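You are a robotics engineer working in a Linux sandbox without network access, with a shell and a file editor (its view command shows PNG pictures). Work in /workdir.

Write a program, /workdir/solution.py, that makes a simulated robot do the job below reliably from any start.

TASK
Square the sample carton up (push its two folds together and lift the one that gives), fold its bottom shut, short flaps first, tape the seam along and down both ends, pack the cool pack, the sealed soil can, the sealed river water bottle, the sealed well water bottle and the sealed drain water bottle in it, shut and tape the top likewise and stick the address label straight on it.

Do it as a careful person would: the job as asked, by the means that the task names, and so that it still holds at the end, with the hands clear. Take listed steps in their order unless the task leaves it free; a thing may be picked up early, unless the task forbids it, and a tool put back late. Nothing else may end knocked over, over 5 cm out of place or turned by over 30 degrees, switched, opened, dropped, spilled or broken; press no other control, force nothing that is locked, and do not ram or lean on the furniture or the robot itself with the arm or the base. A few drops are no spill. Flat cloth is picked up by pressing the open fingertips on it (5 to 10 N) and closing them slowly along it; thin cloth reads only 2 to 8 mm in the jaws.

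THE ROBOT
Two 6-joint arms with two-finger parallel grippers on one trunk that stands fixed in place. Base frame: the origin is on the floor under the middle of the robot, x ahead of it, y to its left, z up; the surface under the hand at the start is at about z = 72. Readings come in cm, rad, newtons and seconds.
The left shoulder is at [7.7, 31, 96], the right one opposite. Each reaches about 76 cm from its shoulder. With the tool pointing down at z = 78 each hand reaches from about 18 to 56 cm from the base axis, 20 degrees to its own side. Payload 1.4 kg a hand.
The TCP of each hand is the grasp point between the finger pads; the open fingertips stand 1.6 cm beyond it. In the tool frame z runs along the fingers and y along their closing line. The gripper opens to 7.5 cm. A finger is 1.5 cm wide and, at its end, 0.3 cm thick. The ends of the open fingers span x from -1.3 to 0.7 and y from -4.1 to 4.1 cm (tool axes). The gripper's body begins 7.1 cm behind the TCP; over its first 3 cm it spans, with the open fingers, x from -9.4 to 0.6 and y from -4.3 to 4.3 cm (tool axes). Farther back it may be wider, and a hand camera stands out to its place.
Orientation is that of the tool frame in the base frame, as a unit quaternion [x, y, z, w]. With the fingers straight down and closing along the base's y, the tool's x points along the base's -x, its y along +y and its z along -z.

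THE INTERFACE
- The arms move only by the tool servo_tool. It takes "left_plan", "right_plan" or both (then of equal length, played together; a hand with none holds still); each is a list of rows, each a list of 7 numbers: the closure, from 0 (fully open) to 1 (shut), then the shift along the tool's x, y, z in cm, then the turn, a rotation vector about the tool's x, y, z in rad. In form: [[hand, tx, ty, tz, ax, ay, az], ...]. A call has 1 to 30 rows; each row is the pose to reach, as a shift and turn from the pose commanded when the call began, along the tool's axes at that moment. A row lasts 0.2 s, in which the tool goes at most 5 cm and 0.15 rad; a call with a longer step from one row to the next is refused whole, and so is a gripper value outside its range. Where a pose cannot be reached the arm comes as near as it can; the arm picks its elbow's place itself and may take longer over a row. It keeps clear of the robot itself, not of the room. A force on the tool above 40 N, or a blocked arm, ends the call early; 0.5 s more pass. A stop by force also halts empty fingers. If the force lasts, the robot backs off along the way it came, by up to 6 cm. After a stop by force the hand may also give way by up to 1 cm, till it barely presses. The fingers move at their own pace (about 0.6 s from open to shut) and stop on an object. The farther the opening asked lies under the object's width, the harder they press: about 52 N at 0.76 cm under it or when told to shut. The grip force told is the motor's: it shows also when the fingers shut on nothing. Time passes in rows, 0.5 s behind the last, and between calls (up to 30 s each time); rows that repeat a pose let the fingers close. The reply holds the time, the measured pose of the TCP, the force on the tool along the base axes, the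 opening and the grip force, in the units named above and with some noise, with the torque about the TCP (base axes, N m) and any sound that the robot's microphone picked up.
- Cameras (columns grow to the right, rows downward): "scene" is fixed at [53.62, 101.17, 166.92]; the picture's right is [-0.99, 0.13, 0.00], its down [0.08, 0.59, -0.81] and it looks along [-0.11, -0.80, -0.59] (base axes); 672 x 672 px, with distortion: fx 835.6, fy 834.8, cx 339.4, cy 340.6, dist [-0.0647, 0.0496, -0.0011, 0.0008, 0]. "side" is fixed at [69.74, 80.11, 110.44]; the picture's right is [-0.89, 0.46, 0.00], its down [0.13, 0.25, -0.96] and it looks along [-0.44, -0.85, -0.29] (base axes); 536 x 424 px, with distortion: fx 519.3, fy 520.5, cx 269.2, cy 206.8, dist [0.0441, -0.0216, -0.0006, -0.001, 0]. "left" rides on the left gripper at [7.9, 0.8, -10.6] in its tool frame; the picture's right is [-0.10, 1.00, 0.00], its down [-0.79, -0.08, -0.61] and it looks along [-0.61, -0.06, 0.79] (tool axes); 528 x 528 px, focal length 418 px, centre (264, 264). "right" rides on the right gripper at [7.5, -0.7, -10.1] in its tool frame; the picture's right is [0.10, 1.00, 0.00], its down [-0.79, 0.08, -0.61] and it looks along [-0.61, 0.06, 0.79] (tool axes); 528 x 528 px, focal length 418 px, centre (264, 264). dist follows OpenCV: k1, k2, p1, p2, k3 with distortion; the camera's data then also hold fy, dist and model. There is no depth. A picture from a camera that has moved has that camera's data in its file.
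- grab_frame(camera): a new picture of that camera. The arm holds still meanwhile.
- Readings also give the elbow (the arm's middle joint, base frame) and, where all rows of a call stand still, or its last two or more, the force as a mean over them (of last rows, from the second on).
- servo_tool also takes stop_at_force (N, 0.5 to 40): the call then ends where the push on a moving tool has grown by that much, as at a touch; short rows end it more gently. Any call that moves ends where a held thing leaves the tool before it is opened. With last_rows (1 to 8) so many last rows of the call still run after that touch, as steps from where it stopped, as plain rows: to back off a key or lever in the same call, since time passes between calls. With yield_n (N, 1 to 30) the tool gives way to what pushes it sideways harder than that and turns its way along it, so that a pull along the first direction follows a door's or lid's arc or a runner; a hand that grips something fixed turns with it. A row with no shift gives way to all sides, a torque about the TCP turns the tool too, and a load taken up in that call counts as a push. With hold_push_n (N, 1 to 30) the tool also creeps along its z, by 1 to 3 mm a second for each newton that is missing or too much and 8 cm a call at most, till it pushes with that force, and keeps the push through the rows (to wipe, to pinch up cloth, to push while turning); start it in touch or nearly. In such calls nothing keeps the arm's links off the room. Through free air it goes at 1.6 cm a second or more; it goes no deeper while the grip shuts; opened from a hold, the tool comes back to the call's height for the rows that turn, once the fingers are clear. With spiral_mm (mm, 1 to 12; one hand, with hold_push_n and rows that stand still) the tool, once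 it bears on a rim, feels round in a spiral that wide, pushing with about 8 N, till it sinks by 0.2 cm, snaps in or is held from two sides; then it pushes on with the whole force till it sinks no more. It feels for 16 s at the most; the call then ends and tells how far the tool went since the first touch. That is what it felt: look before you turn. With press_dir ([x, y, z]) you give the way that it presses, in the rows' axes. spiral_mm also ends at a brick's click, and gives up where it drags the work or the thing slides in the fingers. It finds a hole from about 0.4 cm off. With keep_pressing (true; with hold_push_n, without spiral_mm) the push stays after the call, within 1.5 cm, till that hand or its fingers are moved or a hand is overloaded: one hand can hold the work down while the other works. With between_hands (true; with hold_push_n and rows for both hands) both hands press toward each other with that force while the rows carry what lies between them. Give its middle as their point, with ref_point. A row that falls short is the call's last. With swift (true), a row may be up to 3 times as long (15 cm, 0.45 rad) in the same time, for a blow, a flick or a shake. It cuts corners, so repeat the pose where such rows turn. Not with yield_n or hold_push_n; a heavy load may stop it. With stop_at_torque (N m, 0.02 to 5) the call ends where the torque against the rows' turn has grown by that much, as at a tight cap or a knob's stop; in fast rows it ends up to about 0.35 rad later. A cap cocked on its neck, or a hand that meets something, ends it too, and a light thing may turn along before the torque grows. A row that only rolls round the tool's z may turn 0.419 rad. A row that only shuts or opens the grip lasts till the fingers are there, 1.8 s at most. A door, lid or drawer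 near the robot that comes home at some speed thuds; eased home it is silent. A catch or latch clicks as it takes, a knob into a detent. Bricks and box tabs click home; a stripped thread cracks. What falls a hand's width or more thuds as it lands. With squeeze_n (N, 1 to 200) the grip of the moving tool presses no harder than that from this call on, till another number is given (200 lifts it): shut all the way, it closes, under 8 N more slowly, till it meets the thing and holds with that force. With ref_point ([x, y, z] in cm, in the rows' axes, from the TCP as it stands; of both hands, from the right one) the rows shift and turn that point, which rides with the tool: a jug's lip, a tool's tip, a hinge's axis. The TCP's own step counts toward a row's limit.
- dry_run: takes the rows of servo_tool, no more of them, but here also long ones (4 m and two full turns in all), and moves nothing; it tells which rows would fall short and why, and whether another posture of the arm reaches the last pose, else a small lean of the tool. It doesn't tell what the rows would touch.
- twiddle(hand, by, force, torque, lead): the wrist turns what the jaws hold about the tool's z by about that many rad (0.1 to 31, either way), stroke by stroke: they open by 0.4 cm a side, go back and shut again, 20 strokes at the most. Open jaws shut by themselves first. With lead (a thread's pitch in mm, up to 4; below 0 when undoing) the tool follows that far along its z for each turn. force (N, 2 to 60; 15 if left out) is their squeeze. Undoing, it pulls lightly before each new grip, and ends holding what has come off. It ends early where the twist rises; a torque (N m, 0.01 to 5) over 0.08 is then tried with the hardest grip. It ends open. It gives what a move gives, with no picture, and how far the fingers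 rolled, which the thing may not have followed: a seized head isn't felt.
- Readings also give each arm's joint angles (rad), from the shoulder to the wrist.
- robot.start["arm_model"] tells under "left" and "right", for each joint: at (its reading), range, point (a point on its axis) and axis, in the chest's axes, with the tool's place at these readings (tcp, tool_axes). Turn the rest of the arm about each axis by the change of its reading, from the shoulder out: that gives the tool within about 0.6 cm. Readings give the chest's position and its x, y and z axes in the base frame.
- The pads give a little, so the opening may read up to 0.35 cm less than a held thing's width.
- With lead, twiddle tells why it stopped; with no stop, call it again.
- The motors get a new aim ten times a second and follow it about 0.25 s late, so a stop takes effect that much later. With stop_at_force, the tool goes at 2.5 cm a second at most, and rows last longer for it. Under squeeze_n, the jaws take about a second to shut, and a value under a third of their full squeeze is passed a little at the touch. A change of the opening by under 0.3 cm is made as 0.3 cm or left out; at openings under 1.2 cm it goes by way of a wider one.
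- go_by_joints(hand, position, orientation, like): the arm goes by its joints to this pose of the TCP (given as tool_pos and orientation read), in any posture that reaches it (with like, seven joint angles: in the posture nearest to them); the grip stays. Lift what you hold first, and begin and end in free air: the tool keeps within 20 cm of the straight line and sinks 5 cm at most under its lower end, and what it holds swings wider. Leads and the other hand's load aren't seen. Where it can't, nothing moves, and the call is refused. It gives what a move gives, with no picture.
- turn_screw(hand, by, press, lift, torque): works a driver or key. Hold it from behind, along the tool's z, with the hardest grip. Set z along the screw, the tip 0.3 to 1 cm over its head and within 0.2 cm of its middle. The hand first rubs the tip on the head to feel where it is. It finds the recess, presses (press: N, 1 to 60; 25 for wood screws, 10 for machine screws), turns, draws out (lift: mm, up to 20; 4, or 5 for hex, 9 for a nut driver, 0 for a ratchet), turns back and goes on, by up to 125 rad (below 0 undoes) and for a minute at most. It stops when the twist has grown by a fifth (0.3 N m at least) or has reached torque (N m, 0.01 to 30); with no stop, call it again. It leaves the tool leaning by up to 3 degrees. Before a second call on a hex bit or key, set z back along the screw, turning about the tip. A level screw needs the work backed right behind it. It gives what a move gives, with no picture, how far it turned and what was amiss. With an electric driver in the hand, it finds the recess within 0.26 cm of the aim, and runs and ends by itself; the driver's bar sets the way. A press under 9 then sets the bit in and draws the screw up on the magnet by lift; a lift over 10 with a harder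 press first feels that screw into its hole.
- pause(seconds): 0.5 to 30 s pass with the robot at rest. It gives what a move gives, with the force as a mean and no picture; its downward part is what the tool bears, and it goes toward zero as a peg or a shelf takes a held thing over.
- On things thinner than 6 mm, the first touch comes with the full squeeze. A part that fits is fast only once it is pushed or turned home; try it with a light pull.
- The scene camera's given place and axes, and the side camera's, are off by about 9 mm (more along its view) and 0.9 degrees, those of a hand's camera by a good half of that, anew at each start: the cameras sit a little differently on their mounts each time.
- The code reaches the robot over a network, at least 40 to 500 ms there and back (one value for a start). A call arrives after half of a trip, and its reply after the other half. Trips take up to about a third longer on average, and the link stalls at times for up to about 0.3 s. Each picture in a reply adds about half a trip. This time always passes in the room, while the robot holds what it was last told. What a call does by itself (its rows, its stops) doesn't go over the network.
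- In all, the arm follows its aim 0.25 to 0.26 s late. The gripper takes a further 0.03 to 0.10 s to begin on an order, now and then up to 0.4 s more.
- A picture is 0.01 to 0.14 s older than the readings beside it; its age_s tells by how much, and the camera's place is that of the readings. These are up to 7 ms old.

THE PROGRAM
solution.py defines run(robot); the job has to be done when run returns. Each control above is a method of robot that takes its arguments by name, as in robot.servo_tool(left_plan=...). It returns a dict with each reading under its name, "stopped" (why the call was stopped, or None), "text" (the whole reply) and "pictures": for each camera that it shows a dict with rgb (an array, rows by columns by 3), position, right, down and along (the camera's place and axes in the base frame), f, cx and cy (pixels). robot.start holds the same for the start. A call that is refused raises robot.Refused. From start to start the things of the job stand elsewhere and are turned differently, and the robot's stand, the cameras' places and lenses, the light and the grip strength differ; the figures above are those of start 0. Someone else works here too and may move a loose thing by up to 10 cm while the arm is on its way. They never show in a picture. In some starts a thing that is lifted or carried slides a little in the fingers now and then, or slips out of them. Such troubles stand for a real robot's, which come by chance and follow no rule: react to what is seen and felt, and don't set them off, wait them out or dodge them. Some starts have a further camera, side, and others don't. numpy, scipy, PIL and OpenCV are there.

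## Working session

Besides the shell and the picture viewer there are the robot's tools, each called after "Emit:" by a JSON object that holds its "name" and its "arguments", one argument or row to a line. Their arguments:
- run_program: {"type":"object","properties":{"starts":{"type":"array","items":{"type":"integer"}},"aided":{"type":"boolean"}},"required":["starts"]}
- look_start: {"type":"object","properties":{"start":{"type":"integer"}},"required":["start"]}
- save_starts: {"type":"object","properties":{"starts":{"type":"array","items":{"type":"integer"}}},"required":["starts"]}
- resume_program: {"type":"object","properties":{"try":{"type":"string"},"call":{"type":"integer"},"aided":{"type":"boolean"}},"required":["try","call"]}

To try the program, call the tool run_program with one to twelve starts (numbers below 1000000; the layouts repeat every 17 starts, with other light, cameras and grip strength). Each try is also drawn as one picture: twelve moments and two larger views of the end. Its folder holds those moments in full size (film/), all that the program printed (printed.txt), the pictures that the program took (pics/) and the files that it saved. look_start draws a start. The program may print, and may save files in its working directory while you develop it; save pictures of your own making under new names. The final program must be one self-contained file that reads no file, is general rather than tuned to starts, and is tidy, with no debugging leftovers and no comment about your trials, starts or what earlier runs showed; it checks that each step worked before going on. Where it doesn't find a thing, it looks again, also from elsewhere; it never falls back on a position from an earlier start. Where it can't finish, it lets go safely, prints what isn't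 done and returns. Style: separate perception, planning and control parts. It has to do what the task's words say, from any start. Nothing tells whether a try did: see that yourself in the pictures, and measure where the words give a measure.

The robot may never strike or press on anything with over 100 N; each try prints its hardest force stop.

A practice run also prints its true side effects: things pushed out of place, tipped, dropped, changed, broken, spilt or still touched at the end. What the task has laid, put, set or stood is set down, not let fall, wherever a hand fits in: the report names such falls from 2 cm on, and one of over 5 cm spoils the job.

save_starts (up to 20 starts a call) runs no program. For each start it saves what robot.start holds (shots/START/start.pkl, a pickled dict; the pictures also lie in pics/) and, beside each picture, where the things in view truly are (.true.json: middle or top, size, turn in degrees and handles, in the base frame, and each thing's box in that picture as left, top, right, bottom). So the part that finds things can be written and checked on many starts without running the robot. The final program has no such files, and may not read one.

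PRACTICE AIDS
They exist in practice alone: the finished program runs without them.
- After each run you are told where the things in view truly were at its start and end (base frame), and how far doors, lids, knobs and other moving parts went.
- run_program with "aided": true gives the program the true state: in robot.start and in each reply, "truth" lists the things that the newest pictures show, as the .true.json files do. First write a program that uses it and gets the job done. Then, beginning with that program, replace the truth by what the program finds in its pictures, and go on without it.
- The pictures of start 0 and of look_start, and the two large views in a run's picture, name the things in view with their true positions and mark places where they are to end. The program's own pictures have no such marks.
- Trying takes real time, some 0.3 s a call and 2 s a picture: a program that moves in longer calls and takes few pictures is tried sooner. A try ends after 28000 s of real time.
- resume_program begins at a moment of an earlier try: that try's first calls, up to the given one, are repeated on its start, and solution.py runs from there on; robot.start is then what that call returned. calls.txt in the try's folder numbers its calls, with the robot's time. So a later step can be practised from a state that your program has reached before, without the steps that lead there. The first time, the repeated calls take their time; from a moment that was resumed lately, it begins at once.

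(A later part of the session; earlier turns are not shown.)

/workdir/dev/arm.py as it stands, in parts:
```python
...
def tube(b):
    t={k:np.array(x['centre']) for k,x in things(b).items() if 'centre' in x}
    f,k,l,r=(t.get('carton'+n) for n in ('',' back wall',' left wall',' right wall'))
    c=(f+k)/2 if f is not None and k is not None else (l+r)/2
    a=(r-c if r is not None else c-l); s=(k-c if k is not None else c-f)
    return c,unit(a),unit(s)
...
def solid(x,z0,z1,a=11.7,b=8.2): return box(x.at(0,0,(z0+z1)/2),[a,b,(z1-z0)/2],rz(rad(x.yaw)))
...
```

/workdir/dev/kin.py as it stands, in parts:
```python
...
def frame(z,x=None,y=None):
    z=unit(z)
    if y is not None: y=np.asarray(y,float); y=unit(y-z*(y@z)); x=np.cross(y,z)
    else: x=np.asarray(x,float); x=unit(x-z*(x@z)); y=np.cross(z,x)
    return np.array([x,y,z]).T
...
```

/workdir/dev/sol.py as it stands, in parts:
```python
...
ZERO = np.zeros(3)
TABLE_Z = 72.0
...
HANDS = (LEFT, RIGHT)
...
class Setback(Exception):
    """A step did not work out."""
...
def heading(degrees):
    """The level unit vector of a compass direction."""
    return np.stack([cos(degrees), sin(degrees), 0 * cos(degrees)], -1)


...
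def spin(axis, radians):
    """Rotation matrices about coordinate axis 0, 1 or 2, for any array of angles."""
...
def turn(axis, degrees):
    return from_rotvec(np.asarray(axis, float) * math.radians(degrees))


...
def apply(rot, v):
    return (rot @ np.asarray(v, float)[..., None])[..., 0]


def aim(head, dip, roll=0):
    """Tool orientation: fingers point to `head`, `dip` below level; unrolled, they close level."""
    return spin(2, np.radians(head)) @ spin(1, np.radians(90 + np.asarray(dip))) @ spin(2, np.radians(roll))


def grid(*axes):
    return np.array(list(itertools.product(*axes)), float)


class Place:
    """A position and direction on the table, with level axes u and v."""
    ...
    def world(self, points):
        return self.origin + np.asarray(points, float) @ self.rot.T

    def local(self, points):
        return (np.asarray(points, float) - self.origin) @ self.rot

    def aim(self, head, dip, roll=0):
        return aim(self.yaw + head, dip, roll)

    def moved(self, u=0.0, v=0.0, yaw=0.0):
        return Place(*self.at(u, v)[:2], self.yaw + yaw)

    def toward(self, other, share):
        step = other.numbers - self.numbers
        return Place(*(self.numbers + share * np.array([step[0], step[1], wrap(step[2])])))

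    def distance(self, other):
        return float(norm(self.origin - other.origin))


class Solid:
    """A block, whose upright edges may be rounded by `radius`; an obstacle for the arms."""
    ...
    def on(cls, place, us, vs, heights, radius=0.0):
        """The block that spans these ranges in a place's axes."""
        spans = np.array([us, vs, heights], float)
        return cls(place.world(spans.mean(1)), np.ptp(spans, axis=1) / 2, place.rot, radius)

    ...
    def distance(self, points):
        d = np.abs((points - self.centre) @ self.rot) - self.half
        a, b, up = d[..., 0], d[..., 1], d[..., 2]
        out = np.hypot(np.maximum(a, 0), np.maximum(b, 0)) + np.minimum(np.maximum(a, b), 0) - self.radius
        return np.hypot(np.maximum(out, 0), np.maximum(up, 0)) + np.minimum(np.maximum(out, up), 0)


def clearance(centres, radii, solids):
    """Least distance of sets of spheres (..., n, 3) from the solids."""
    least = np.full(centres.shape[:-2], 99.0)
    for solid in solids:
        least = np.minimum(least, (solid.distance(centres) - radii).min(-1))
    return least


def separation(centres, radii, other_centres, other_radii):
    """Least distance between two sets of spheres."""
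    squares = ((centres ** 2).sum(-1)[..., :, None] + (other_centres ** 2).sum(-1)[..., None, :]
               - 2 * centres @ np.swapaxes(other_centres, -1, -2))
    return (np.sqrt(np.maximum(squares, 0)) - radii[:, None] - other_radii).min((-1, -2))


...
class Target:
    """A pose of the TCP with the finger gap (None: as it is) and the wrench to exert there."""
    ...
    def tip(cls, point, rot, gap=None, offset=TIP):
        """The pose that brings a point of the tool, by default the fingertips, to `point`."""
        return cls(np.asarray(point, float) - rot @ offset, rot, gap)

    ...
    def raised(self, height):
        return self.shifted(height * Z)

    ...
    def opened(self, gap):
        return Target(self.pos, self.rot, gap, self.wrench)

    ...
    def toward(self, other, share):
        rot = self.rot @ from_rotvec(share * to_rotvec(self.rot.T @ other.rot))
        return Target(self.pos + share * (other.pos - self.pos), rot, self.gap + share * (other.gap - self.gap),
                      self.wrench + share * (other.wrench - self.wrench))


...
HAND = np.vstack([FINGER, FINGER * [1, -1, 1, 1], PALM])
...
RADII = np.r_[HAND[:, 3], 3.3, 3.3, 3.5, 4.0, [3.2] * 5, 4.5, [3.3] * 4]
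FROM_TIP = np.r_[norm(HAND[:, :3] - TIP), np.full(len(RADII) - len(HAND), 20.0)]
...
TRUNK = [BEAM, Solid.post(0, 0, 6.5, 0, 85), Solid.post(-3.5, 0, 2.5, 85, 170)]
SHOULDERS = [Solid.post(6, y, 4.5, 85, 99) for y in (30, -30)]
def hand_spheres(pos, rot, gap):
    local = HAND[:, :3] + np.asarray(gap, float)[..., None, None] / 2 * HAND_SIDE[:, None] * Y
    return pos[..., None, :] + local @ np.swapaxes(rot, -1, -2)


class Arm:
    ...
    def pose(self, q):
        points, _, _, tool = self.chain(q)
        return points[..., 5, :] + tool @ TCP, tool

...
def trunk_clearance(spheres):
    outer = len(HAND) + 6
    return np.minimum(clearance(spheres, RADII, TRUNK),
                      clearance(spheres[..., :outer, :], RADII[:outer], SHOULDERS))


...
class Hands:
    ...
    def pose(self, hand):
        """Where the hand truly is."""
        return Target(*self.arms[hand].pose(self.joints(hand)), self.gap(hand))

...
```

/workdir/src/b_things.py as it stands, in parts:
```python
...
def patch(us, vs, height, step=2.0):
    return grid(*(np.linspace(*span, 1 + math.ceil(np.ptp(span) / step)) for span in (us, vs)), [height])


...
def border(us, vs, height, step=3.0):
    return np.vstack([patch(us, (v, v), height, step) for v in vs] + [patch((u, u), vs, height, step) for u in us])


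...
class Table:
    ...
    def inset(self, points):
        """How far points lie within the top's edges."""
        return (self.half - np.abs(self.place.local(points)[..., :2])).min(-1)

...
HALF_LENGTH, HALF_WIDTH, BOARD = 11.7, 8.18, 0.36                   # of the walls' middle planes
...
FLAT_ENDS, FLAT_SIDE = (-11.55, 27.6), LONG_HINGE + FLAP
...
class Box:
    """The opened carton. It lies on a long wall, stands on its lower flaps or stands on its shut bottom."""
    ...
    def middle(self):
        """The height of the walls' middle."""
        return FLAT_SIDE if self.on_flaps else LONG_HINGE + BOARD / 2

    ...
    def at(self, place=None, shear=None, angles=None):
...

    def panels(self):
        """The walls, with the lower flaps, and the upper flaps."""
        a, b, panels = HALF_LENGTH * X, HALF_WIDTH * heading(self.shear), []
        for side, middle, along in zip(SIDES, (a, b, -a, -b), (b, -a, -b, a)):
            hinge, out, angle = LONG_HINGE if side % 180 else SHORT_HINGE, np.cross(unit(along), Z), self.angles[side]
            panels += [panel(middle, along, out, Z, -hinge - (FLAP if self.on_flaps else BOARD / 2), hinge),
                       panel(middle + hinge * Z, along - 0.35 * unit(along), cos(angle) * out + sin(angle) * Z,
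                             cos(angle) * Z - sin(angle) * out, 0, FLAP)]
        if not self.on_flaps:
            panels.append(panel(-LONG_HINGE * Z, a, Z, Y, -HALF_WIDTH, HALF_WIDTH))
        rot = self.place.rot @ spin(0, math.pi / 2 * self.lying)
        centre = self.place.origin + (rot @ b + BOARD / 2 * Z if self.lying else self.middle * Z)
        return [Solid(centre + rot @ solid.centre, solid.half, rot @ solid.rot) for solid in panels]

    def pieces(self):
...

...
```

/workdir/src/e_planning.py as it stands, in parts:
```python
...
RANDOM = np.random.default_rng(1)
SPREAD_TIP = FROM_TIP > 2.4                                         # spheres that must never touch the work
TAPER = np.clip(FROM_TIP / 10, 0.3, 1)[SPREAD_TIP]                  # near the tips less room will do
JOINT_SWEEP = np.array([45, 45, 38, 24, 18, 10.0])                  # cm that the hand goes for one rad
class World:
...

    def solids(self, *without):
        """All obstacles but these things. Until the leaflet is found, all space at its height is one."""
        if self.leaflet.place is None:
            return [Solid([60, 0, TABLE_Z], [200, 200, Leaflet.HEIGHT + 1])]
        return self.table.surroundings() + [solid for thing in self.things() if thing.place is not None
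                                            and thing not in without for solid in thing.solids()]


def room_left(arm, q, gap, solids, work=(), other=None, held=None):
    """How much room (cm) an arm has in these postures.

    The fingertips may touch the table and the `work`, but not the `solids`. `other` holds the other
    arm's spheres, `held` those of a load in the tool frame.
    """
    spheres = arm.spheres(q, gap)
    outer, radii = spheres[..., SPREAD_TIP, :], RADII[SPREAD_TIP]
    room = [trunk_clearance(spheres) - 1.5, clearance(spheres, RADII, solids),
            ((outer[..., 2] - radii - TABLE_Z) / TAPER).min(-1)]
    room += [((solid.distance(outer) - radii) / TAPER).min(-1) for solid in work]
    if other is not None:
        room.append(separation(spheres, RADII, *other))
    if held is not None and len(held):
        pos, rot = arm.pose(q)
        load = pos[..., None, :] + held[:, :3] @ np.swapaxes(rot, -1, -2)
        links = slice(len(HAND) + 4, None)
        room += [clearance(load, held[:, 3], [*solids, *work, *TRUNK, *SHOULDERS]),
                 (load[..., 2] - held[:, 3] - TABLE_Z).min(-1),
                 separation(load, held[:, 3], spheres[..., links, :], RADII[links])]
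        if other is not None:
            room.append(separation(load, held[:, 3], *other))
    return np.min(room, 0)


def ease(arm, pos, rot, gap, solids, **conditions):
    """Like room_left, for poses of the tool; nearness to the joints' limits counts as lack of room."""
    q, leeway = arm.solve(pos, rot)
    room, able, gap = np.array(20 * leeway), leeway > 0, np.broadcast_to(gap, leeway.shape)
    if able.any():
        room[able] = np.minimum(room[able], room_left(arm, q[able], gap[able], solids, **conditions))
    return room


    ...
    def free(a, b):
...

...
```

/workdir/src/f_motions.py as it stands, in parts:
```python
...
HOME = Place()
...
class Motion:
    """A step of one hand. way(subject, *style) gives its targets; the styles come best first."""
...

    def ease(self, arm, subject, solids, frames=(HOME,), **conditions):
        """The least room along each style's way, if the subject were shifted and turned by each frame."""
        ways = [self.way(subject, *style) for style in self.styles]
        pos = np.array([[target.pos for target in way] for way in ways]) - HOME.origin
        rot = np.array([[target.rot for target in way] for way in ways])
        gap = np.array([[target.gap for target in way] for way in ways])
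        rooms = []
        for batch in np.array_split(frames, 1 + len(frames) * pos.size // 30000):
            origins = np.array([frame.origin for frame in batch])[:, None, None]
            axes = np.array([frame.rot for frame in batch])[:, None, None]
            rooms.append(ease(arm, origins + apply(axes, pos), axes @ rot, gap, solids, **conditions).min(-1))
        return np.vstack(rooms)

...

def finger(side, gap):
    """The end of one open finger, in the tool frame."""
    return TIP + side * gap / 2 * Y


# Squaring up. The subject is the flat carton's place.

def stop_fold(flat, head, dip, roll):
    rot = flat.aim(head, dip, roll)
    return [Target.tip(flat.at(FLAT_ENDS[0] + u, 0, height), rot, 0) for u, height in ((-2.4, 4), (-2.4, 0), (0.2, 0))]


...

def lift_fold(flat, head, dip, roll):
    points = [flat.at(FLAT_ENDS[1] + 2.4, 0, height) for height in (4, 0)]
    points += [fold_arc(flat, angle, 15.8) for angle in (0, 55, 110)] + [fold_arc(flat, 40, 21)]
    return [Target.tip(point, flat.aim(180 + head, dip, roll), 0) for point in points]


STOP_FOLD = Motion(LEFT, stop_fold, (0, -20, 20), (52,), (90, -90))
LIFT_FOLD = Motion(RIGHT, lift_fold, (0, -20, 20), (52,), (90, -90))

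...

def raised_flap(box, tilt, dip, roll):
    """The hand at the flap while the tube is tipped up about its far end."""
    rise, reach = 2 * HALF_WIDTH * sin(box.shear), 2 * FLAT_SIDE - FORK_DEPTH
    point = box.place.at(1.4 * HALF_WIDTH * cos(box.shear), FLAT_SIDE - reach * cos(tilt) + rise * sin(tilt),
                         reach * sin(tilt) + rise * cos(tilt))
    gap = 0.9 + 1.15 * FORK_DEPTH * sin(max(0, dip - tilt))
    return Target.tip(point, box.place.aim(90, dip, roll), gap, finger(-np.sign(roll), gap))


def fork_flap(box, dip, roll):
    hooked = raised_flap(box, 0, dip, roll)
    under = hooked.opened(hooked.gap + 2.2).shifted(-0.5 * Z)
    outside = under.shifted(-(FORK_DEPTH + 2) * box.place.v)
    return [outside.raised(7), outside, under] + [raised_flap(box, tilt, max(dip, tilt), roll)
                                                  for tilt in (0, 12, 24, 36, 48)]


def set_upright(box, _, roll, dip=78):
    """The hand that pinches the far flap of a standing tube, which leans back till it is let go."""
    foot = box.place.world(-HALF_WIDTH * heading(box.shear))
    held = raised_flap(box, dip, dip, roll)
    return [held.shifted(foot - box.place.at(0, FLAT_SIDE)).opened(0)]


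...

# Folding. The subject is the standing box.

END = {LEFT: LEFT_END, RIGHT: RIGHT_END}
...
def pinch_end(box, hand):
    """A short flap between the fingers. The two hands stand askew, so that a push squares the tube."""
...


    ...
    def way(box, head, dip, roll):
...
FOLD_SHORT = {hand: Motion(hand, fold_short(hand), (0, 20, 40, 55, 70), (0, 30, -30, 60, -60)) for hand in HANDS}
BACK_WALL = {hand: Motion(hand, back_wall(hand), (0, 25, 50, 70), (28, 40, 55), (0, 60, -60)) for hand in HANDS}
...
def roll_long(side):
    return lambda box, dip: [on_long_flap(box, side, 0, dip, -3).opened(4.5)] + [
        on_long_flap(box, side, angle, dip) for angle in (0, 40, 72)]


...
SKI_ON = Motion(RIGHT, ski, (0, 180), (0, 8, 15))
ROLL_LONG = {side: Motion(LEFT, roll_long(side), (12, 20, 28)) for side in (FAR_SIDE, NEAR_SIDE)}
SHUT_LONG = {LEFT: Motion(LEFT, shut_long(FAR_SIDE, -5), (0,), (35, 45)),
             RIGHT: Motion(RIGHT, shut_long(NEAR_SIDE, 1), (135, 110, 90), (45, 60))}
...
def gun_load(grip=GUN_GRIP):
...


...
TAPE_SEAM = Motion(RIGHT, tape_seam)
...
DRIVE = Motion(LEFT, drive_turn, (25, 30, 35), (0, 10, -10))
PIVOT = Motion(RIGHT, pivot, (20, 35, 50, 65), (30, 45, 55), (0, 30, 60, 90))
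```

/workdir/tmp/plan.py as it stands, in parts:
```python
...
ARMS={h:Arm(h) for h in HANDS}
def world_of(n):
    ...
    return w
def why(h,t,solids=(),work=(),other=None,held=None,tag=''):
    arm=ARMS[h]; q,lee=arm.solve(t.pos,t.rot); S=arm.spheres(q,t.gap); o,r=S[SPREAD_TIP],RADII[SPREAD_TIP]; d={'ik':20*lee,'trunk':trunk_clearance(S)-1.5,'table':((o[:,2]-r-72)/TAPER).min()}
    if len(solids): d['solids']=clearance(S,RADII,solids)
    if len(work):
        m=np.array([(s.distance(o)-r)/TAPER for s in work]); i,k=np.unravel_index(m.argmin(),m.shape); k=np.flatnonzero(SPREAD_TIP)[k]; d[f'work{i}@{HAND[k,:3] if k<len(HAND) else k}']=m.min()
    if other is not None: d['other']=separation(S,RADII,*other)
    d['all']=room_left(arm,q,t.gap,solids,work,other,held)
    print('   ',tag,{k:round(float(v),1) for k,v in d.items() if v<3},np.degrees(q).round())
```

```bash
cd /workdir; python3 - <<'EOF'
p='src/e_planning.py'; s=open(p).read()
a=s.index("def room_left"); b=s.index("def ease")
s=s[:a]+'''def room_left(arm, q, gap, solids, other=None, held=()):
    """How much room (cm) an arm has in these postures; only the fingertips may touch the table.

    `other` holds the other arm's spheres, `held` those of a load in the tool frame.
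    """
    spheres = arm.spheres(q, gap)
    room = [trunk_clearance(spheres) - 1.5, clearance(spheres, RADII, solids),
            ((spheres[..., PAST_TIP, 2] - RADII[PAST_TIP] - TABLE_Z) / TAPER).min(-1)]
    if other is not None:
        room.append(separation(spheres, RADII, *other))
    if len(held):
        pos, rot = arm.pose(q)
        load = pos[..., None, :] + held[:, :3] @ np.swapaxes(rot, -1, -2)
        links = slice(len(HAND) + 4, None)
        room += [clearance(load, held[:, 3], [*solids, *TRUNK, *SHOULDERS]),
                 (load[..., 2] - held[:, 3] - TABLE_Z).min(-1),
                 separation(load, held[:, 3], spheres[..., links, :], RADII[links])]
        if other is not None:
            room.append(separation(load, held[:, 3], *other))
    return np.min(room, 0)


def room_at_work(pos, rot, gap, work):
    """How much room a hand has at solids that only its fingertips may touch."""
    own = PAST_TIP < len(HAND)
    spheres, radii = hand_spheres(pos, rot, gap)[..., PAST_TIP[own], :], RADII[PAST_TIP[own]]
    return np.min([((solid.distance(spheres) - radii) / TAPER[own]).min(-1) for solid in work], 0)


'''+s[b:]
s=s.replace('''SPREAD_TIP = FROM_TIP > 2.4                                         # spheres that must never touch the work
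TAPER = np.clip(FROM_TIP / 10, 0.3, 1)[SPREAD_TIP]                  # near the tips less room will do''','''PAST_TIP = np.flatnonzero(FROM_TIP > 2.4)                           # spheres that must never touch the work
TAPER = np.clip(FROM_TIP / 10, 0.3, 1)[PAST_TIP]                    # near the tips less room will do''')
s=s.replace('''    def solids(self, *without):''','''    def fixtures(self):
        """The obstacles that have to stay where they are."""
        return self.solids(self.carton, *self.items)

    def solids(self, *without):''')
open(p,'w').write(s)
p='src/f_motions.py'; s=open(p).read()
a=s.index("    def ease(self, arm, subject"); b=s.index("def finger(")
s=s[:a]+'''    def rate(self, arm, subject, solids, frames=(HOME,), work=(), **conditions):
        """For each frame by which the subject may be moved: the best style and the room along its way."""
        ways = [self.way(subject, *style) for style in self.styles]
        pos, rot, gap = (np.array([[getattr(target, part) for target in way] for way in ways])
                         for part in ('pos', 'rot', 'gap'))
        rooms = np.tile(1.5 + room_at_work(pos, rot, gap, work).min(-1) if work else np.full(len(ways), 9.0),
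                        (len(frames), 1))
        fit = rooms[0] > min(1.5, rooms.max() - 0.5)
        origins = np.array([frame.origin for frame in frames])[:, None, None]
        axes = np.array([frame.rot for frame in frames])[:, None, None]
        for batch in np.array_split(np.arange(len(frames)), min(len(frames), 1 + len(frames) * pos.size // 30000)):
            poses = origins[batch] + apply(axes[batch], pos[fit] - HOME.origin), axes[batch] @ rot[fit]
            cells = np.ix_(batch, fit)
            rooms[cells] = np.minimum(rooms[cells], ease(arm, *poses, gap[fit], solids, **conditions).min(-1))
        best = (np.minimum(rooms, 3) - 0.4 * np.linspace(0, 1, len(ways)) - 99 * ~fit).argmax(-1)
        return [self.styles[index] for index in best], rooms[np.arange(len(frames)), best]

    def sweep(self, subject, style):
        """The spheres of the hand along its way."""
        centres = np.vstack([hand_spheres(target.pos, target.rot, target.gap) for target in self.way(subject, *style)])
        return np.c_[centres, np.resize(HAND[:, 3], len(centres))]


'''+s[b:]
a=s.index("# Squaring up.")
s=s[:a]+'''# Sliding the flat carton under two open fingertips. The subject is a list of its places.

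def press_flat(places, u, v, head, dip):
    return [Target.tip(place.at(u, v, 1.3), place.aim(head, dip), 7.0) for place in places]


PRESS_FLAT = {hand: Motion(hand, press_flat, (8, 2, 14, -4), (0, 7), range(0, 360, 45), (80, 60)) for hand in HANDS}


'''+s[a:]
a=s.index("def set_upright"); b=s.index("# Folding. The subject")
s=s[:a]+'''def lying_like(box):
    """The lying tube that would become this standing one if it were tipped up on the spot."""
    foot = box.place.world(-HALF_WIDTH * heading(box.shear))
    return Box(Place(*foot[:2], box.place.yaw).moved(v=-FLAT_SIDE), box.shear, lying=True)


def carry_tube(lying, standing, roll, lift=0.0):
    """The way of the hand that pinches the flap and brings the tube, still leaning, to where it shall stand."""
    goal = lying_like(standing).place
    return [raised_flap(lying.at(lying.place.toward(goal, share)), tilt, tilt, roll).opened(0).raised(lift)
            for share, tilt in zip(np.linspace(0, 1, 5), (48, 60, 68, 74, 78))]


FORK_FLAP = {hand: Motion(hand, fork_flap, (30, 45), (90, -90)) for hand in HANDS}

'''+s[b:]
open(p,'w').write(s)
EOF
cat > src/g_layout.py <<'EOF'
# ---- where to work

TUBE_SHEAR = 45                          # about where the squared tube comes to rest when it is let go


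def as_spheres(points, radius=0.0):
    return np.c_[points, np.full(len(points), radius)]


def room_for(spheres, solids):
    return float(clearance(spheres[:, :3], spheres[:, 3], solids))


def in_the_way(world, zone):
    return [item for item in world.items if room_for(zone, item.solids()) < 1.8]


def box_steps(box):
    """The motions at a standing box, each with what it has to keep clear of."""
    panels = box.panels()
    steps = [(motion, {}) for motion in (SKI_ON, *ROLL_LONG.values(), *SHUT_LONG.values())]
    steps += [(TAPE_SEAM, {'held': gun_load().spheres})]
    for hand in HANDS:
        own = panels[2 * SIDES.index(END[hand]) + 1]
        steps += [(FOLD_SHORT[hand], {'work': [panel for panel in panels if panel is not own]}),
                  (BACK_WALL[hand], {'work': panels})]
    return steps


def swing_of(box):
    """The space that the box takes while it is turned over."""
    return [Solid.on(box.place, (-HALF_LENGTH - BOARD / 2, HALF_LENGTH + BOARD / 2), (-14, 14), (0, 30))]


def plan_work(world, arms):
    """Places for folding and taping, best first, each with its merit and the spheres it needs free."""
    fixtures, floor = world.fixtures(), patch((-13, 13), (-13, 13), 3.0, 2.6)
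    places = [Place(*numbers) for numbers in grid(np.arange(40, 55, 2), np.arange(-28, 1, 2.5), (-55, -62, -69))]
    places = [place for place in places if world.table.inset(place.world(floor)).min() > -1
              and clearance(place.world(floor), 0.0, fixtures) > 1]
    box, rooms = Box(HOME, 90), np.full(len(places), 3.0)
    turning = [(motion, {'work': swing_of(box)}) for motion in (DRIVE, PIVOT)]
    for subject, steps in ((box, box_steps(box) + turning), (box.upright(), box_steps(box.upright()))):
        for motion, conditions in steps:
            if places:
                rooms = np.minimum(rooms, motion.rate(arms[motion.hand], subject, fixtures, places, **conditions)[1])
                places, rooms = [place for place, room in zip(places, rooms) if room > -1], rooms[rooms > -1]
    plans = []
    for place, room in zip(places, rooms):
        zone = np.vstack([as_spheres(place.world(floor)), DRIVE.sweep(box.at(place), DRIVE.styles[0])])
        plans.append((min(room, 2) + 0.2 * room - 0.4 * len(in_the_way(world, zone)), place, zone))
    return sorted(plans, key=lambda plan: -plan[0])


def plan_slide(world, arms, goal, solids):
    """A way for the flat carton to a place: its places, and the hand and style that slide it."""
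    start, outline = world.carton.place.moved(8), border((-19.6, 19.6), (-FLAT_SIDE, FLAT_SIDE), 0.6)
    end, best = goal.moved(8), (-np.inf,)
    for early, bulge in itertools.product((1, 2, 0.5), (ZERO, 5 * start.v, -5 * start.v, -5 * start.u)):
        middles = [Place(*(start.toward(end, share).origin + 4 * share * (1 - share) * bulge)[:2],
                         start.toward(end, share ** early).yaw) for share in np.linspace(0, 1, 9)]
        rooms = clearance(np.array([middle.world(outline) for middle in middles]), 0.0, world.fixtures() + TRUNK)
        room = (rooms + np.linspace(1, 0, 9) ** 4)[1:].min()
        if min(room, 1.5) > best[0] + 0.2 and world.table.inset(np.array([m.origin for m in middles])).min() > 5:
            best = min(room, 1.5), [middle.moved(-8) for middle in middles]
    if best[0] < 0.3:
        return None
    options = [(hand, *PRESS_FLAT[hand].rate(arms[hand], best[1][::2], solids)) for hand in HANDS]
    hand, styles, rooms = max(options, key=lambda option: min(option[2][0], 3) - abs(option[1][0][0] - 8) / 20)
    return (best[1], hand, styles[0]) if rooms[0] > 1 else None


def tube_sweep(lying, standing):
    """Points of the tube on its way from lying to standing."""
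    corners = lying.place.local(np.vstack(lying.pieces())) - FLAT_SIDE * Y
    corners = np.vstack([corners, (corners[:, None] + corners[::5]).reshape(-1, 3)[::7] / 2])
    goal = lying_like(standing).place
    stages = [(0, 0), (0, 24)] + list(zip(np.linspace(0, 1, 5), (48, 60, 68, 74, 90)))
    return np.vstack([lying.place.toward(goal, share).world(corners @ spin(0, math.radians(tilt)) + FLAT_SIDE * Y)
                      for share, tilt in stages])


def plan_raising(world, arms, lying, work, solids):
    """How to stand the lying tube up at the work place: the room, the hand, its style and the standing tube."""
    best = (-np.inf,)
    for twist in (0, -15, -30):
        standing = Box(work.moved(yaw=twist), lying.shear)
        room = min(3, clearance(tube_sweep(lying, standing), 0.0, solids + TRUNK) + 1,
                   *(Motion(hand, lambda box: [pinch_end(box, hand).opened(5).raised(up) for up in (0, 5)])
                     .rate(arms[hand], standing, solids)[1][0] for hand in HANDS))
        for hand in HANDS:
            motion = Motion(hand, lambda _, dip, roll: fork_flap(lying, dip, roll) + carry_tube(lying, standing, roll),
                            (30, 45), (90, -90))
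            (style,), (ease_of_arm,) = motion.rate(arms[hand], None, solids)
            if min(room, ease_of_arm) > best[0] + 0.2:
                best = min(room, ease_of_arm), hand, style, standing
    return best


def plan_squaring(world, arms, work, zone):
    """The place for squaring the carton up, with its merit and all spheres that have to be free."""
    fixtures, sheet = world.fixtures(), patch(FLAT_ENDS, (-FLAT_SIDE, FLAT_SIDE), 0.6, 3.0)
    tips = np.array([[FLAT_ENDS[0] - 3, 0, 0], [FLAT_ENDS[1] + 3, 0, 0], [0, FLAT_SIDE, 0]])
    places = [world.carton.place] + [Place(*numbers).moved(-8) for numbers in grid(
        np.arange(28, 56, 2.5), np.arange(-35, 16, 2.5), np.arange(-150, -60, 7.5))]
    places = [place for place in places if world.table.inset(place.world(tips)).min() > 2
              and world.table.inset(place.world(sheet)).min() > -4 and place.world(sheet)[:, 0].min() > 17.5
              and clearance(place.world(sheet), 0.0, fixtures) > 1.5]
    if not places:
        return None
    ratings = [motion.rate(arms[motion.hand], HOME, fixtures, places) for motion in (STOP_FOLD, LIFT_FOLD)]
    rooms = np.minimum(np.minimum(ratings[0][1], ratings[1][1]), np.maximum(
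        *(FORK_FLAP[hand].rate(arms[hand], Box(HOME, TUBE_SHEAR, True), fixtures, places)[1] for hand in HANDS)))

    def merit(place, room, spheres):
        return (min(room, 2) + 0.2 * min(room, 3) - 0.4 * len(in_the_way(world, spheres))
                - place.distance(work) / 60 + 0.4 * (place is world.carton.place))

    plans = []
    for index in np.flatnonzero(rooms > 0.3):
        place = places[index]
        spheres = np.vstack([zone, as_spheres(place.world(sheet)), STOP_FOLD.sweep(place, ratings[0][0][index]),
                             LIFT_FOLD.sweep(place, ratings[1][0][index])])
        plans.append((merit(place, rooms[index], spheres), place, rooms[index], spheres))
    best = None
    for bound, place, room, spheres in sorted(plans, key=lambda plan: -plan[0])[:40]:
        if best and best[0] >= bound:
            break
        lying = Box(place, TUBE_SHEAR, True)
        raising, hand, style, standing = plan_raising(world, arms, lying, work, fixtures)
        slide = plan_slide(world, arms, place, fixtures) if raising > 0.3 else None
        if slide:
            spheres = np.vstack([spheres, as_spheres(tube_sweep(lying, standing)), FORK_FLAP[hand].sweep(lying, style),
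                                 *(as_spheres(stop.world(sheet)) for stop in slide[0][1:])])
            if not best or merit(place, min(room, raising), spheres) > best[0]:
                best = merit(place, min(room, raising), spheres), place, spheres
    return best


def plan_layout(world, arms):
    """Where to square up, where to work, and the spheres that the items have to be clear of."""
    tried, best = [], None
    for merit, work, zone in plan_work(world, arms):
        if len(tried) < (2 if best else 6) and all(work.distance(other) > 4 for other in tried):
            tried.append(work)
            squaring = plan_squaring(world, arms, work, zone)
            if squaring and (not best or merit + squaring[0] > best[0]):
                best = merit + squaring[0], squaring[1], work, squaring[2]
    if not best:
        raise Setback('no room to work in')
    return best[1:]


EOF
python3 - <<'EOF'
p='/workdir/src/b_things.py'; s=open(p).read()
s=s.replace('''    def panels(self):
        """The walls''','''    def upright(self):
        return Box(self.place, self.shear, on_flaps=False)

    def panels(self):
        """The walls''')
open(p,'w').write(s)
p='/workdir/tmp/plan.py'; s=open(p).read()
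s=s.replace("SPREAD_TIP","PAST_TIP").replace("np.flatnonzero(PAST_TIP)[k]","PAST_TIP[k]").replace("solids,work,other,held)","solids,other,() if held is None else held)")
open(p,'w').write(s)
EOF
dev/build; cat > tmp/p4.py <<'EOF'
from plan import *
res={}
for n in map(int,sys.argv[1:]):
    w=world_of(n); t0=time.time(); P=plan_work(w,ARMS); t1=time.time()
    try:
        F,W,zone=plan_layout(w,ARMS); L=Box(F,45,True); r=plan_raising(w,ARMS,L,W,w.fixtures()); s=plan_slide(w,ARMS,F,w.fixtures())
        print(n,'t%.0f %.0f'%(t1-t0,time.time()-t1),len(P),'%.1f'%P[0][0],'W',W.numbers,'F',F.moved(8).numbers,'sq',[round(m.rate(ARMS[m.hand],F,w.fixtures())[1][0],1).item() for m in (STOP_FOLD,LIFT_FOLD)],'up %.1f'%r[0],r[1:3],r[3].place.yaw,'slide',s[1:],[i.name[:5] for i in in_the_way(w,zone)]); res[n]=(F,W,zone)
    except Setback as e: print(n,e,len(P),P and P[0][:1])
    pickle.dump(res,open(f'lay_{sys.argv[1]}.pkl','wb'))
EOF
cd tmp; (python3 p4.py 0 1 2 3 4 5 6 7 8 > a.txt 2>&1 &  python3 p4.py 9 10 11 12 13 14 15 16 > b.txt 2>&1; wait); cat a.txt b.txt
```

```text
0 no room to work in 25 (np.float64(2.190710138136077),)
1 no room to work in 7 (np.float64(-0.4059725691918356),)
2 t1 3 61 2.2 W [ 42.  -20.5 -69. ] F [  43.  -15. -105.] sq [2.4, 2.4] up 1.6 ('right', (45, -90)) -69.0 slide ('left', (8, 0, 45, 60)) ['cool ', 'river', 'well ', 'drain']
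3 no room to work in 0 []
4 t2 4 69 2.1 W [ 44. -18. -69.] F [  43.   -12.5 -112.5] sq [2.4, 2.3] up 3.0 ('right', (45, -90)) -69.0 slide ('left', (8, 0, 45, 60)) ['cool ', 'soil ', 'river', 'well ']
5 no room to work in 25 (np.float64(1.4559481050947212),)
6 t2 5 108 2.4 W [ 48. -13. -69.] F [  43.   -12.5 -112.5] sq [2.4, 2.4] up 3.0 ('right', (45, -90)) -69.0 slide ('right', (8, 0, 90, 80)) ['cool ', 'soil ', 'river']
7 no room to work in 0 []
8 no room to work in 25 (np.float64(1.390710138136077),)
9 t1 5 23 2.0 W [ 50.  -8. -55.] F [  43.    -2.5 -112.5] sq [2.4, 1.4] up 1.4 ('right', (30, -90)) -55.0 slide ('left', (8, 0, 0, 80)) ['well ']
10 t1 3 9 -0.3 W [ 44.  -10.5 -62. ] F [  43.    0. -105.] sq [2.4, 2.4] up 1.4 ('right', (45, -90)) -92.0 slide ('left', (8, 0, 45, 80)) ['cool ', 'soil ', 'well ']
11 no room to work in 23 (np.float64(0.9541530113361882),)
12 t1 5 28 1.5 W [ 50.  -8. -55.] F [  43.    -2.5 -112.5] sq [2.4, 2.4] up 1.0 ('right', (30, -90)) -70.0 slide ('left', (8, 0, 0, 80)) ['cool ', 'river', 'well ']
13 t1 4 11 1.3 W [ 42. -18. -69.] F [  40.5   -7.5 -112.5] sq [2.4, 2.3] up 0.9 ('right', (45, -90)) -69.0 slide ('left', (8, 7, 45, 60)) ['cool ', 'river', 'well ']
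14 t1 3 44 2.4 W [ 44. -18. -69.] F [  40.5  -15.  -112.5] sq [2.4, 2.3] up 0.9 ('right', (45, -90)) -69.0 slide ('left', (8, 0, 45, 60)) ['cool ']
15 t1 6 65 2.0 W [ 44. -18. -69.] F [  43.  -25. -105.] sq [2.0, 1.5] up 2.3 ('right', (45, -90)) -69.0 slide ('right', (8, 0, 45, 80)) ['cool ']
16 no room to work in 0 []
```

```bash
cd /workdir; cat > tmp/p5.py <<'EOF'
from plan import *
import sol
N={id(v):k for k,v in vars(sol).items() if isinstance(v,Motion)}; N.update({id(m):f'{k}{a}' for k,v in vars(sol).items() if isinstance(v,dict) for a,m in v.items() if isinstance(m,Motion)})
for n in map(int,sys.argv[1:]):
    world=world_of(n); fixtures, floor = world.fixtures(), patch((-13, 13), (-13, 13), 3.0, 2.6)
    places = [Place(*numbers) for numbers in grid(np.arange(40, 55, 2), np.arange(-28, 1, 2.5), (-55, -62, -69))]
    places = [place for place in places if world.table.inset(place.world(floor)).min() > -1 and clearance(place.world(floor), 0.0, fixtures) > 1]
    box=Box(HOME,90); turning = [(motion, {'work': swing_of(box)}) for motion in (DRIVE, PIVOT)]; R={}
    for x,subject, steps in (('I',box, box_steps(box) + turning), ('U',box.upright(), box_steps(box.upright()))):
        for m,c in steps: R[x+N[id(m)]]=m.rate(ARMS[m.hand],subject,fixtures,places,**c)[1]
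    A=np.array(list(R.values())); sc=np.minimum(A-2,0).sum(0); print(n,len(places),'feeder',world.feeder.place.numbers)
    for i in np.argsort(-sc)[:3]: print('  ',places[i].numbers,{k:round(float(v[i]),1) for k,v in R.items() if v[i]<1.5})
EOF
cd tmp; python3 p5.py 1 3 7 10 16
```

```text
1 69 feeder [  50.     6.5 -146. ]
   [ 40.  -20.5 -69. ] {'IBACK_WALLright': 1.5, 'UROLL_LONG90': 0.3, 'UTAPE_SEAM': 1.2}
   [ 40. -18. -62.] {'UROLL_LONG90': -0.7, 'UROLL_LONG270': 0.3, 'UTAPE_SEAM': 0.0}
   [ 42.  -20.5 -62. ] {'IBACK_WALLright': 0.7, 'UROLL_LONG90': 0.3, 'UTAPE_SEAM': 1.1, 'UBACK_WALLright': -0.8}
3 1 feeder [  56.8  -11.4 -133. ]
   [ 40.   -0.5 -55. ] {'ITAPE_SEAM': 1.0, 'IDRIVE': -1.9, 'UROLL_LONG90': -8.5, 'UROLL_LONG270': -1.0, 'UTAPE_SEAM': -1.6}
7 31 feeder [ 58.8  42.  -82. ]
   [ 46.  -3. -69.] {'UROLL_LONG90': -3.1, 'UTAPE_SEAM': 0.8}
   [ 46.   -5.5 -69. ] {'UROLL_LONG90': -2.0, 'UTAPE_SEAM': -1.0}
   [ 44.  -3. -55.] {'UROLL_LONG90': -4.2, 'UTAPE_SEAM': 1.3}
10 45 feeder [  65.    -4.2 -162. ]
   [ 44.  -10.5 -62. ] {'UROLL_LONG90': -0.3, 'UTAPE_SEAM': 1.3}
   [ 44.  -8. -69.] {'UROLL_LONG90': -2.0}
   [ 42.  -10.5 -62. ] {'UROLL_LONG90': -1.1, 'UTAPE_SEAM': 1.1}
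16 6 feeder [  58.2  -15.4 -120. ]
   [ 40.  -25.5 -69. ] {'IFOLD_SHORTleft': -3.5, 'UROLL_LONG90': 1.3, 'UTAPE_SEAM': 1.2, 'UFOLD_SHORTleft': 0.6}
   [ 40. -28. -69.] {'IFOLD_SHORTleft': -7.6, 'UTAPE_SEAM': 1.2, 'UFOLD_SHORTleft': -3.7}
   [ 40.  -25.5 -55. ] {'IFOLD_SHORTleft': -4.7, 'IDRIVE': 0.5, 'UROLL_LONG90': -0.8, 'UROLL_LONG270': -1.0, 'UTAPE_SEAM': -0.2, 'UFOLD_SHORTleft': -1.7}
```

```bash
cd /workdir; python3 - <<'EOF'
p='src/f_motions.py'; s=open(p).read()
s=s.replace("for angle in (0, 40, 72)]","for angle in (0, 40, 75 if box.on_flaps else 60)]")
open(p,'w').write(s)
p='src/g_layout.py'; s=open(p).read()
s=s.replace("""    fixtures, floor = world.fixtures(), patch((-13, 13), (-13, 13), 3.0, 2.6)
    places = [Place(*numbers) for numbers in grid(np.arange(40, 55, 2), np.arange(-28, 1, 2.5), (-55, -62, -69))]
    places = [place for place in places if world.table.inset(place.world(floor)).min() > -1
              and clearance(place.world(floor), 0.0, fixtures) > 1]""","""    fixtures = world.solids(world.carton, world.gun, *world.items)
    foot, floor = patch((-12, 12), (-8.4, 8.4), 3.0, 2.6), patch((-12.5, 12.5), (-12.5, 9), 3.0, 2.6)
    places = [Place(*numbers) for numbers in grid(np.arange(38, 55, 2), np.arange(-28, 1, 2), (-52, -60, -68, -76))]
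    places = [place for place in places if world.table.inset(place.world(floor)).min() > 0
              and clearance(place.world(floor), 0.0, fixtures) > 1.5
              and clearance(place.world(foot), 0.0, world.gun.solids()) > 1.5]""")
open(p,'w').write(s)
p='tmp/p5.py'; s=open(p).read()
a=s.index("fixtures, floor"); b=s.index("    box=Box(HOME")
s=s[:a]+"""fixtures = world.solids(world.carton, world.gun, *world.items)
    foot, floor = patch((-12, 12), (-8.4, 8.4), 3.0, 2.6), patch((-12.5, 12.5), (-12.5, 9), 3.0, 2.6)
    places = [Place(*numbers) for numbers in grid(np.arange(38, 55, 2), np.arange(-28, 1, 2), (-52, -60, -68, -76))]
    places = [place for place in places if world.table.inset(place.world(floor)).min() > 0 and clearance(place.world(floor), 0.0, fixtures) > 1.5 and clearance(place.world(foot), 0.0, world.gun.solids()) > 1.5]
"""+s[b:]
open(p,'w').write(s)
EOF
dev/build; cd tmp; python3 p5.py 0 1 3 7 10 12 16; cat > p6.py <<'EOF'
from plan import *
for n in map(int,sys.argv[1:]):
    world=world_of(n); arms=ARMS; work=plan_work(world,arms)[0][1]
    fixtures, sheet = world.fixtures(), patch(FLAT_ENDS, (-FLAT_SIDE, FLAT_SIDE), 0.6, 3.0)
    tips = np.array([[FLAT_ENDS[0] - 3, 0, 0], [FLAT_ENDS[1] + 3, 0, 0], [0, FLAT_SIDE, 0]])
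    places = [Place(*numbers).moved(-8) for numbers in grid(np.arange(24, 56, 2.5), np.arange(-35, 16, 2.5), np.arange(-150, -60, 7.5))]
    places = [place for place in places if world.table.inset(place.world(tips)).min() > 2 and world.table.inset(place.world(sheet)).min() > -4 and place.world(sheet)[:, 0].min() > 17 and clearance(place.world(sheet), 0.0, fixtures) > 1]
    R=np.array([m.rate(arms[m.hand], HOME, fixtures, places)[1] for m in (STOP_FOLD, LIFT_FOLD)]+[FORK_FLAP[h].rate(arms[h], Box(HOME, TUBE_SHEAR, True), fixtures, places)[1] for h in HANDS]) if places else np.zeros((4,0))
    sc=np.minimum(R[:2].min(0),R[2:].max(0)); print(n,len(places),work.numbers)
    for i in np.argsort(-sc)[:4]: r=plan_raising(world,arms,Box(places[i],45,True),work,fixtures); s=plan_slide(world,arms,places[i],fixtures); print('  ',places[i].moved(8).numbers,R[:,i],'%.1f'%r[0],r[1:3],s and s[1:])
EOF
python3 p6.py 0 1 3 5 7 11 16
```

```text
0 242 feeder [  61.7   -6.6 -135. ]
   [ 40. -20. -76.] {}
   [ 42. -20. -76.] {}
   [ 42. -10. -68.] {}
1 181 feeder [  50.     6.5 -146. ]
   [ 40. -18. -76.] {}
   [ 38. -18. -76.] {'UTAPE_SEAM': 1.5}
   [ 42. -18. -68.] {'IDRIVE': 1.4}
3 60 feeder [  56.8  -11.4 -133. ]
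   [ 40. -18. -76.] {}
   [ 40. -16. -76.] {}
   [ 38. -16. -76.] {'UTAPE_SEAM': 1.5}
7 97 feeder [ 58.8  42.  -82. ]
   [ 40.  -8. -76.] {}
   [ 44.  -6. -68.] {}
   [ 44.  -4. -60.] {}
10 170 feeder [  65.    -4.2 -162. ]
   [ 40. -10. -76.] {}
   [ 40.  -8. -76.] {}
   [ 44.  -8. -76.] {}
12 261 feeder [  69.5    0.9 -128. ]
   [ 40. -10. -76.] {}
   [ 40.  -8. -76.] {}
   [ 48.  -4. -68.] {}
16 73 feeder [  58.2  -15.4 -120. ]
   [ 40. -18. -76.] {}
   [ 40. -16. -76.] {}
   [ 40. -14. -76.] {}
0 82 [ 40. -14. -76.]
   [  41.5   -5.  -112.5] [1.5 2.4 1.  1.9] -0.7 ('right', (45, -90)) ('left', (8, 0, 45, 60))
   [ 41.5 -12.5 -82.5] [ 2.4  1.9 -9.5  0.1] 0.1 ('right', (45, 90)) ('left', (8, 0, 45, 60))
   [ 41.5 -10.  -90. ] [ 2.4  1.4 -2.5 -0. ] -0.0 ('right', (45, -90)) ('left', (8, 0, 45, 60))
   [  41.5   -2.5 -120. ] [-0.1  2.   3.3  0.1] -0.7 ('right', (45, -90)) ('left', (8, 0, 45, 60))
1 12 [ 38. -16. -76.]
   [  54.   -25.  -127.5] [-23.   -5.1 -23.5   6.2] -1.1 ('right', (30, -90)) None
   [  51.5  -25.  -135. ] [-28.   -2.2 -21.2   5.8] 2.4 ('right', (30, -90)) None
   [  54.   -22.5 -135. ] [-31.3  -2.2 -21.1   3.7] 2.2 ('right', (30, -90)) None
   [  54.  -25. -135.] [-32.8  -3.2 -24.5   4.7] 0.7 ('right', (30, -90)) None
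3 50 [ 40. -18. -76.]
   [  39.    -2.5 -112.5] [ 1.2  2.4 -0.5 -0.4] -0.4 ('right', (45, -90)) ('right', (2, 7, 225, 80))
   [  39.   -5. -120.] [ 2.  -0.5  0.9  0.9] -1.0 ('right', (45, -90)) ('right', (2, 7, 225, 80))
   [  39.    -2.5 -120. ] [ 0.  -0.5  0.9 -0.4] -0.7 ('right', (45, -90)) ('right', (2, 7, 225, 80))
   [  39.     0.  -112.5] [-0.8  2.4 -0.1 -0.4] -0.6 ('right', (45, -90)) ('left', (-4, 0, 0, 60))
5 76 [ 40. -18. -76.]
   [ 41.5 -10.  -75. ] [ 2.4  2.3 -8.3  0.4] -0.7 ('right', (45, 90)) ('left', (-4, 0, 0, 80))
   [ 39.  -12.5 -75. ] [  2.4   0.6 -10.4  -0. ] -0.0 ('right', (30, -90)) ('right', (8, 7, 45, 60))
   [ 39.   -7.5 -75. ] [ 2.4  2.4 -2.1 -0.3] -0.3 ('right', (45, 90)) ('right', (8, 7, 45, 60))
   [ 41.5 -12.5 -75. ] [  2.4   0.5 -12.4  -0.3] -0.7 ('right', (30, -90)) ('right', (8, 7, 45, 60))
7 319 [ 46.  -6. -68.]
   [ 44.   12.5 -75. ] [ 2.4  2.4  3.3 -3.2] -3.2 ('right', (30, 90)) ('left', (8, 0, 0, 80))
   [ 44.   15.  -82.5] [ 2.4  2.4  2.6 -8.6] -7.7 ('left', (45, -90)) ('left', (8, 0, 0, 80))
   [ 44.  15. -75.] [ 2.4  2.4  3.3 -3.7] -3.7 ('right', (30, 90)) ('left', (8, 0, 0, 80))
   [ 41.5  15.  -67.5] [ 2.4  2.4  1.9 -0.9] -0.9 ('right', (30, 90)) ('left', (8, 0, 0, 80))
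11 82 [ 40. -20. -76.]
   [ 39.  -10.  -67.5] [  2.4   2.4 -10.8  -0.4] -0.7 ('right', (45, 90)) ('left', (2, 7, 45, 60))
   [ 39.  -12.5 -67.5] [  2.4   0.7 -15.7  -0.8] -0.8 ('right', (45, 90)) ('left', (2, 7, 45, 60))
   [ 36.5 -12.5 -75. ] [ 2.4  2.4 -8.6 -1. ] -1.0 ('right', (45, 90)) ('left', (2, 7, 45, 60))
   [ 36.5 -15.  -75. ] [  2.4   1.5 -12.9  -1. ] -1.0 ('right', (30, -90)) ('left', (2, 7, 45, 60))
16 45 [ 40. -16. -76.]
   [  41.5   -7.5 -120. ] [-0.1  2.   3.3  3.3] -0.4 ('right', (45, -90)) ('right', (2, 0, 90, 80))
   [  39.   -12.5 -112.5] [ 2.4  2.4 -1.8 -0.4] -0.7 ('right', (45, -90)) ('right', (2, 0, 90, 80))
   [  39.   -12.5 -120. ] [ 2.4 -0.5  0.7  0.9] -0.7 ('right', (45, -90)) ('right', (2, 0, 90, 80))
   [  39.  -10. -120.] [ 1.2 -0.5  0.9  0.9] -0.7 ('right', (45, -90)) ('right', (2, 0, 90, 80))
```

```bash
cd /workdir; python3 - <<'EOF'
p='src/f_motions.py'; s=open(p).read()
s=s.replace("""def stop_fold(flat, head, dip, roll):
    rot = flat.aim(head, dip, roll)""","""def stop_fold(flat, lean, dip, roll):
    rot = turn(flat.u, lean) @ flat.aim(0, dip, roll)""")
s=s.replace("def lift_fold(flat, head, dip, roll):","def lift_fold(flat, lean, dip, roll):").replace("[Target.tip(point, flat.aim(180 + head, dip, roll), 0) for point in points]","[Target.tip(point, turn(flat.u, lean) @ flat.aim(180, dip, roll), 0) for point in points]")
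s=s.replace("stop_fold, (0, -20, 20), (52,), (90, -90))","stop_fold, (0, 18, -18, 36), (52, 62), (90, -90))").replace("lift_fold, (0, -20, 20), (52,), (90, -90))","lift_fold, (0, 18, -18, 36), (52, 62), (90, -90))")
s=s.replace("def raised_flap(box, tilt, dip, roll):","def raised_flap(box, tilt, dip, skew, roll):").replace("return Target.tip(point, box.place.aim(90, dip, roll), gap, finger(-np.sign(roll), gap))","rot = turn(box.place.u, -dip) @ box.place.aim(90 + skew, 0, roll)\n    return Target.tip(point, rot, gap, finger(-np.sign(roll), gap))")
s=s.replace("def fork_flap(box, dip, roll):\n    hooked = raised_flap(box, 0, dip, roll)","def fork_flap(box, dip, skew, roll):\n    hooked = raised_flap(box, 0, dip, skew, roll)").replace("max(dip, tilt), roll)","max(dip, tilt), skew, roll)")
s=s.replace("def carry_tube(lying, standing, roll, lift=0.0):","def carry_tube(lying, standing, skew, roll):").replace("tilt, tilt, roll).opened(0).raised(lift)","tilt, tilt, skew, roll).opened(0)")
s=s.replace("FORK_FLAP = {hand: Motion(hand, fork_flap, (30, 45), (90, -90))","FORK_STYLES = (35, 48, 60), (0, 25, -25), (90, -90)\nFORK_FLAP = {hand: Motion(hand, fork_flap, *FORK_STYLES)")
open(p,'w').write(s)
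p='src/g_layout.py'; s=open(p).read()
s=s.replace("""lambda _, dip, roll: fork_flap(lying, dip, roll) + carry_tube(lying, standing, roll),
                            (30, 45), (90, -90))""","""lambda _, dip, *rest: fork_flap(lying, dip, *rest) + carry_tube(lying, standing, *rest),
                            *FORK_STYLES)""")
open(p,'w').write(s)
p='tmp/p6.py'; s=open(p).read()
s=s.replace("np.arange(24, 56, 2.5), np.arange(-35, 16, 2.5), np.arange(-150, -60, 7.5)","np.arange(28, 52, 1.5), np.arange(-32, 16, 2), np.arange(-135, -40, 6)").replace("[:4]","[:3]").replace("> 17 ","> 16.7 ").replace("min() > -4","min() > -6")
open(p,'w').write(s)
EOF
dev/build; cd tmp; (python3 p6.py 0 1 3 7 > a.txt 2>&1 & python3 p6.py 5 11 16 > b.txt 2>&1; wait); cat a.txt b.txt
```

```text
0 358 [ 40. -14. -76.]
   [  40.   -2. -111.] [4.2 3.1 3.3 2.3] 0.6 ('right', (60, 0, -90)) ('left', (8, 0, 45, 60))
   [  40.   -4. -111.] [3.1 3.1 3.3 2.3] -0.4 ('right', (60, 0, -90)) ('left', (8, 0, 45, 60))
   [  43.   -2. -111.] [3.4 3.1 3.  3.4] -0.7 ('right', (48, 0, -90)) ('left', (8, 0, 45, 60))
1 43 [ 38. -16. -76.]
   [ 38.5 -14.  -57. ] [ 0.7  0.7 -3.9  3.6] -0.7 ('right', (48, 25, 90)) ('left', (2, 7, 45, 60))
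   [ 40. -16. -51.] [  0.1  -0.8 -13.3   4.3] -0.7 ('right', (35, 25, 90)) ('left', (2, 7, 45, 60))
   [ 38.5 -16.  -57. ] [ 0.7 -0.8 -7.6  3.6] -0.7 ('right', (48, 25, 90)) ('left', (2, 7, 45, 60))
3 170 [ 40. -18. -76.]
   [  40.   -2. -111.] [4.2 3.1 3.3 2.3] -0.6 ('right', (60, 0, -90)) ('left', (-4, 0, 0, 60))
   [  40.    0. -111.] [3.7 3.1 3.3 1.4] -0.6 ('right', (60, 0, -90)) ('left', (-4, 0, 0, 60))
   [  40.    2. -111.] [3.1 3.1 3.3 1.3] -0.6 ('right', (60, 25, -90)) ('left', (-4, 0, 0, 60))
7 785 [ 46.  -6. -68.]
   [ 41.5  12.  -69. ] [3.1 3.5 3.6 3.1] 2.3 ('right', (35, 25, 90)) ('left', (8, 0, 0, 80))
   [ 41.5  14.  -69. ] [3.1 4.2 3.6 2.9] 2.3 ('right', (35, 25, 90)) ('left', (8, 0, 0, 80))
   [ 43.  14. -75.] [3.1 3.1 3.2 1.6] 1.6 ('right', (48, 25, -90)) ('left', (8, 0, 0, 80))
5 318 [ 40. -18. -76.]
   [  40.    4. -111.] [3.1 3.1 3.3 1.3] -0.7 ('right', (60, 25, -90)) ('left', (-4, 0, 0, 80))
   [ 41.5  -8.  -81. ] [3.1 3.1 2.  2.8] -0.7 ('right', (60, 25, 90)) ('left', (-4, 0, 0, 80))
   [ 41.5  -6.  -81. ] [3.1 3.1 2.  2.8] 0.2 ('right', (60, 25, 90)) ('right', (2, 7, 225, 80))
11 314 [ 40. -20. -76.]
   [ 40. -12. -69.] [3.1 2.9 1.4 3.3] -0.7 ('right', (60, 25, 90)) ('left', (2, 7, 45, 60))
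   [ 40. -12. -63.] [2.9 3.3 1.9 3.5] -0.7 ('right', (48, 25, 90)) ('left', (-4, 7, 45, 60))
   [ 40. -14. -63.] [2.9 2.2 0.5 3.5] -0.7 ('right', (48, 25, 90)) ('left', (2, 7, 45, 60))
16 178 [ 40. -16. -76.]
   [  41.5   -8.  -111. ] [4.2 3.1 3.  3.5] -0.1 ('right', (60, 0, -90)) ('right', (2, 0, 90, 80))
   [  43.   -4. -117.] [3.1 3.1 3.5 4.4] -0.6 ('right', (48, 0, -90)) ('right', (2, 0, 90, 80))
   [  43.   -6. -117.] [3.1 3.1 3.5 3.5] -0.1 ('right', (35, 0, -90)) ('right', (2, 0, 90, 80))
```

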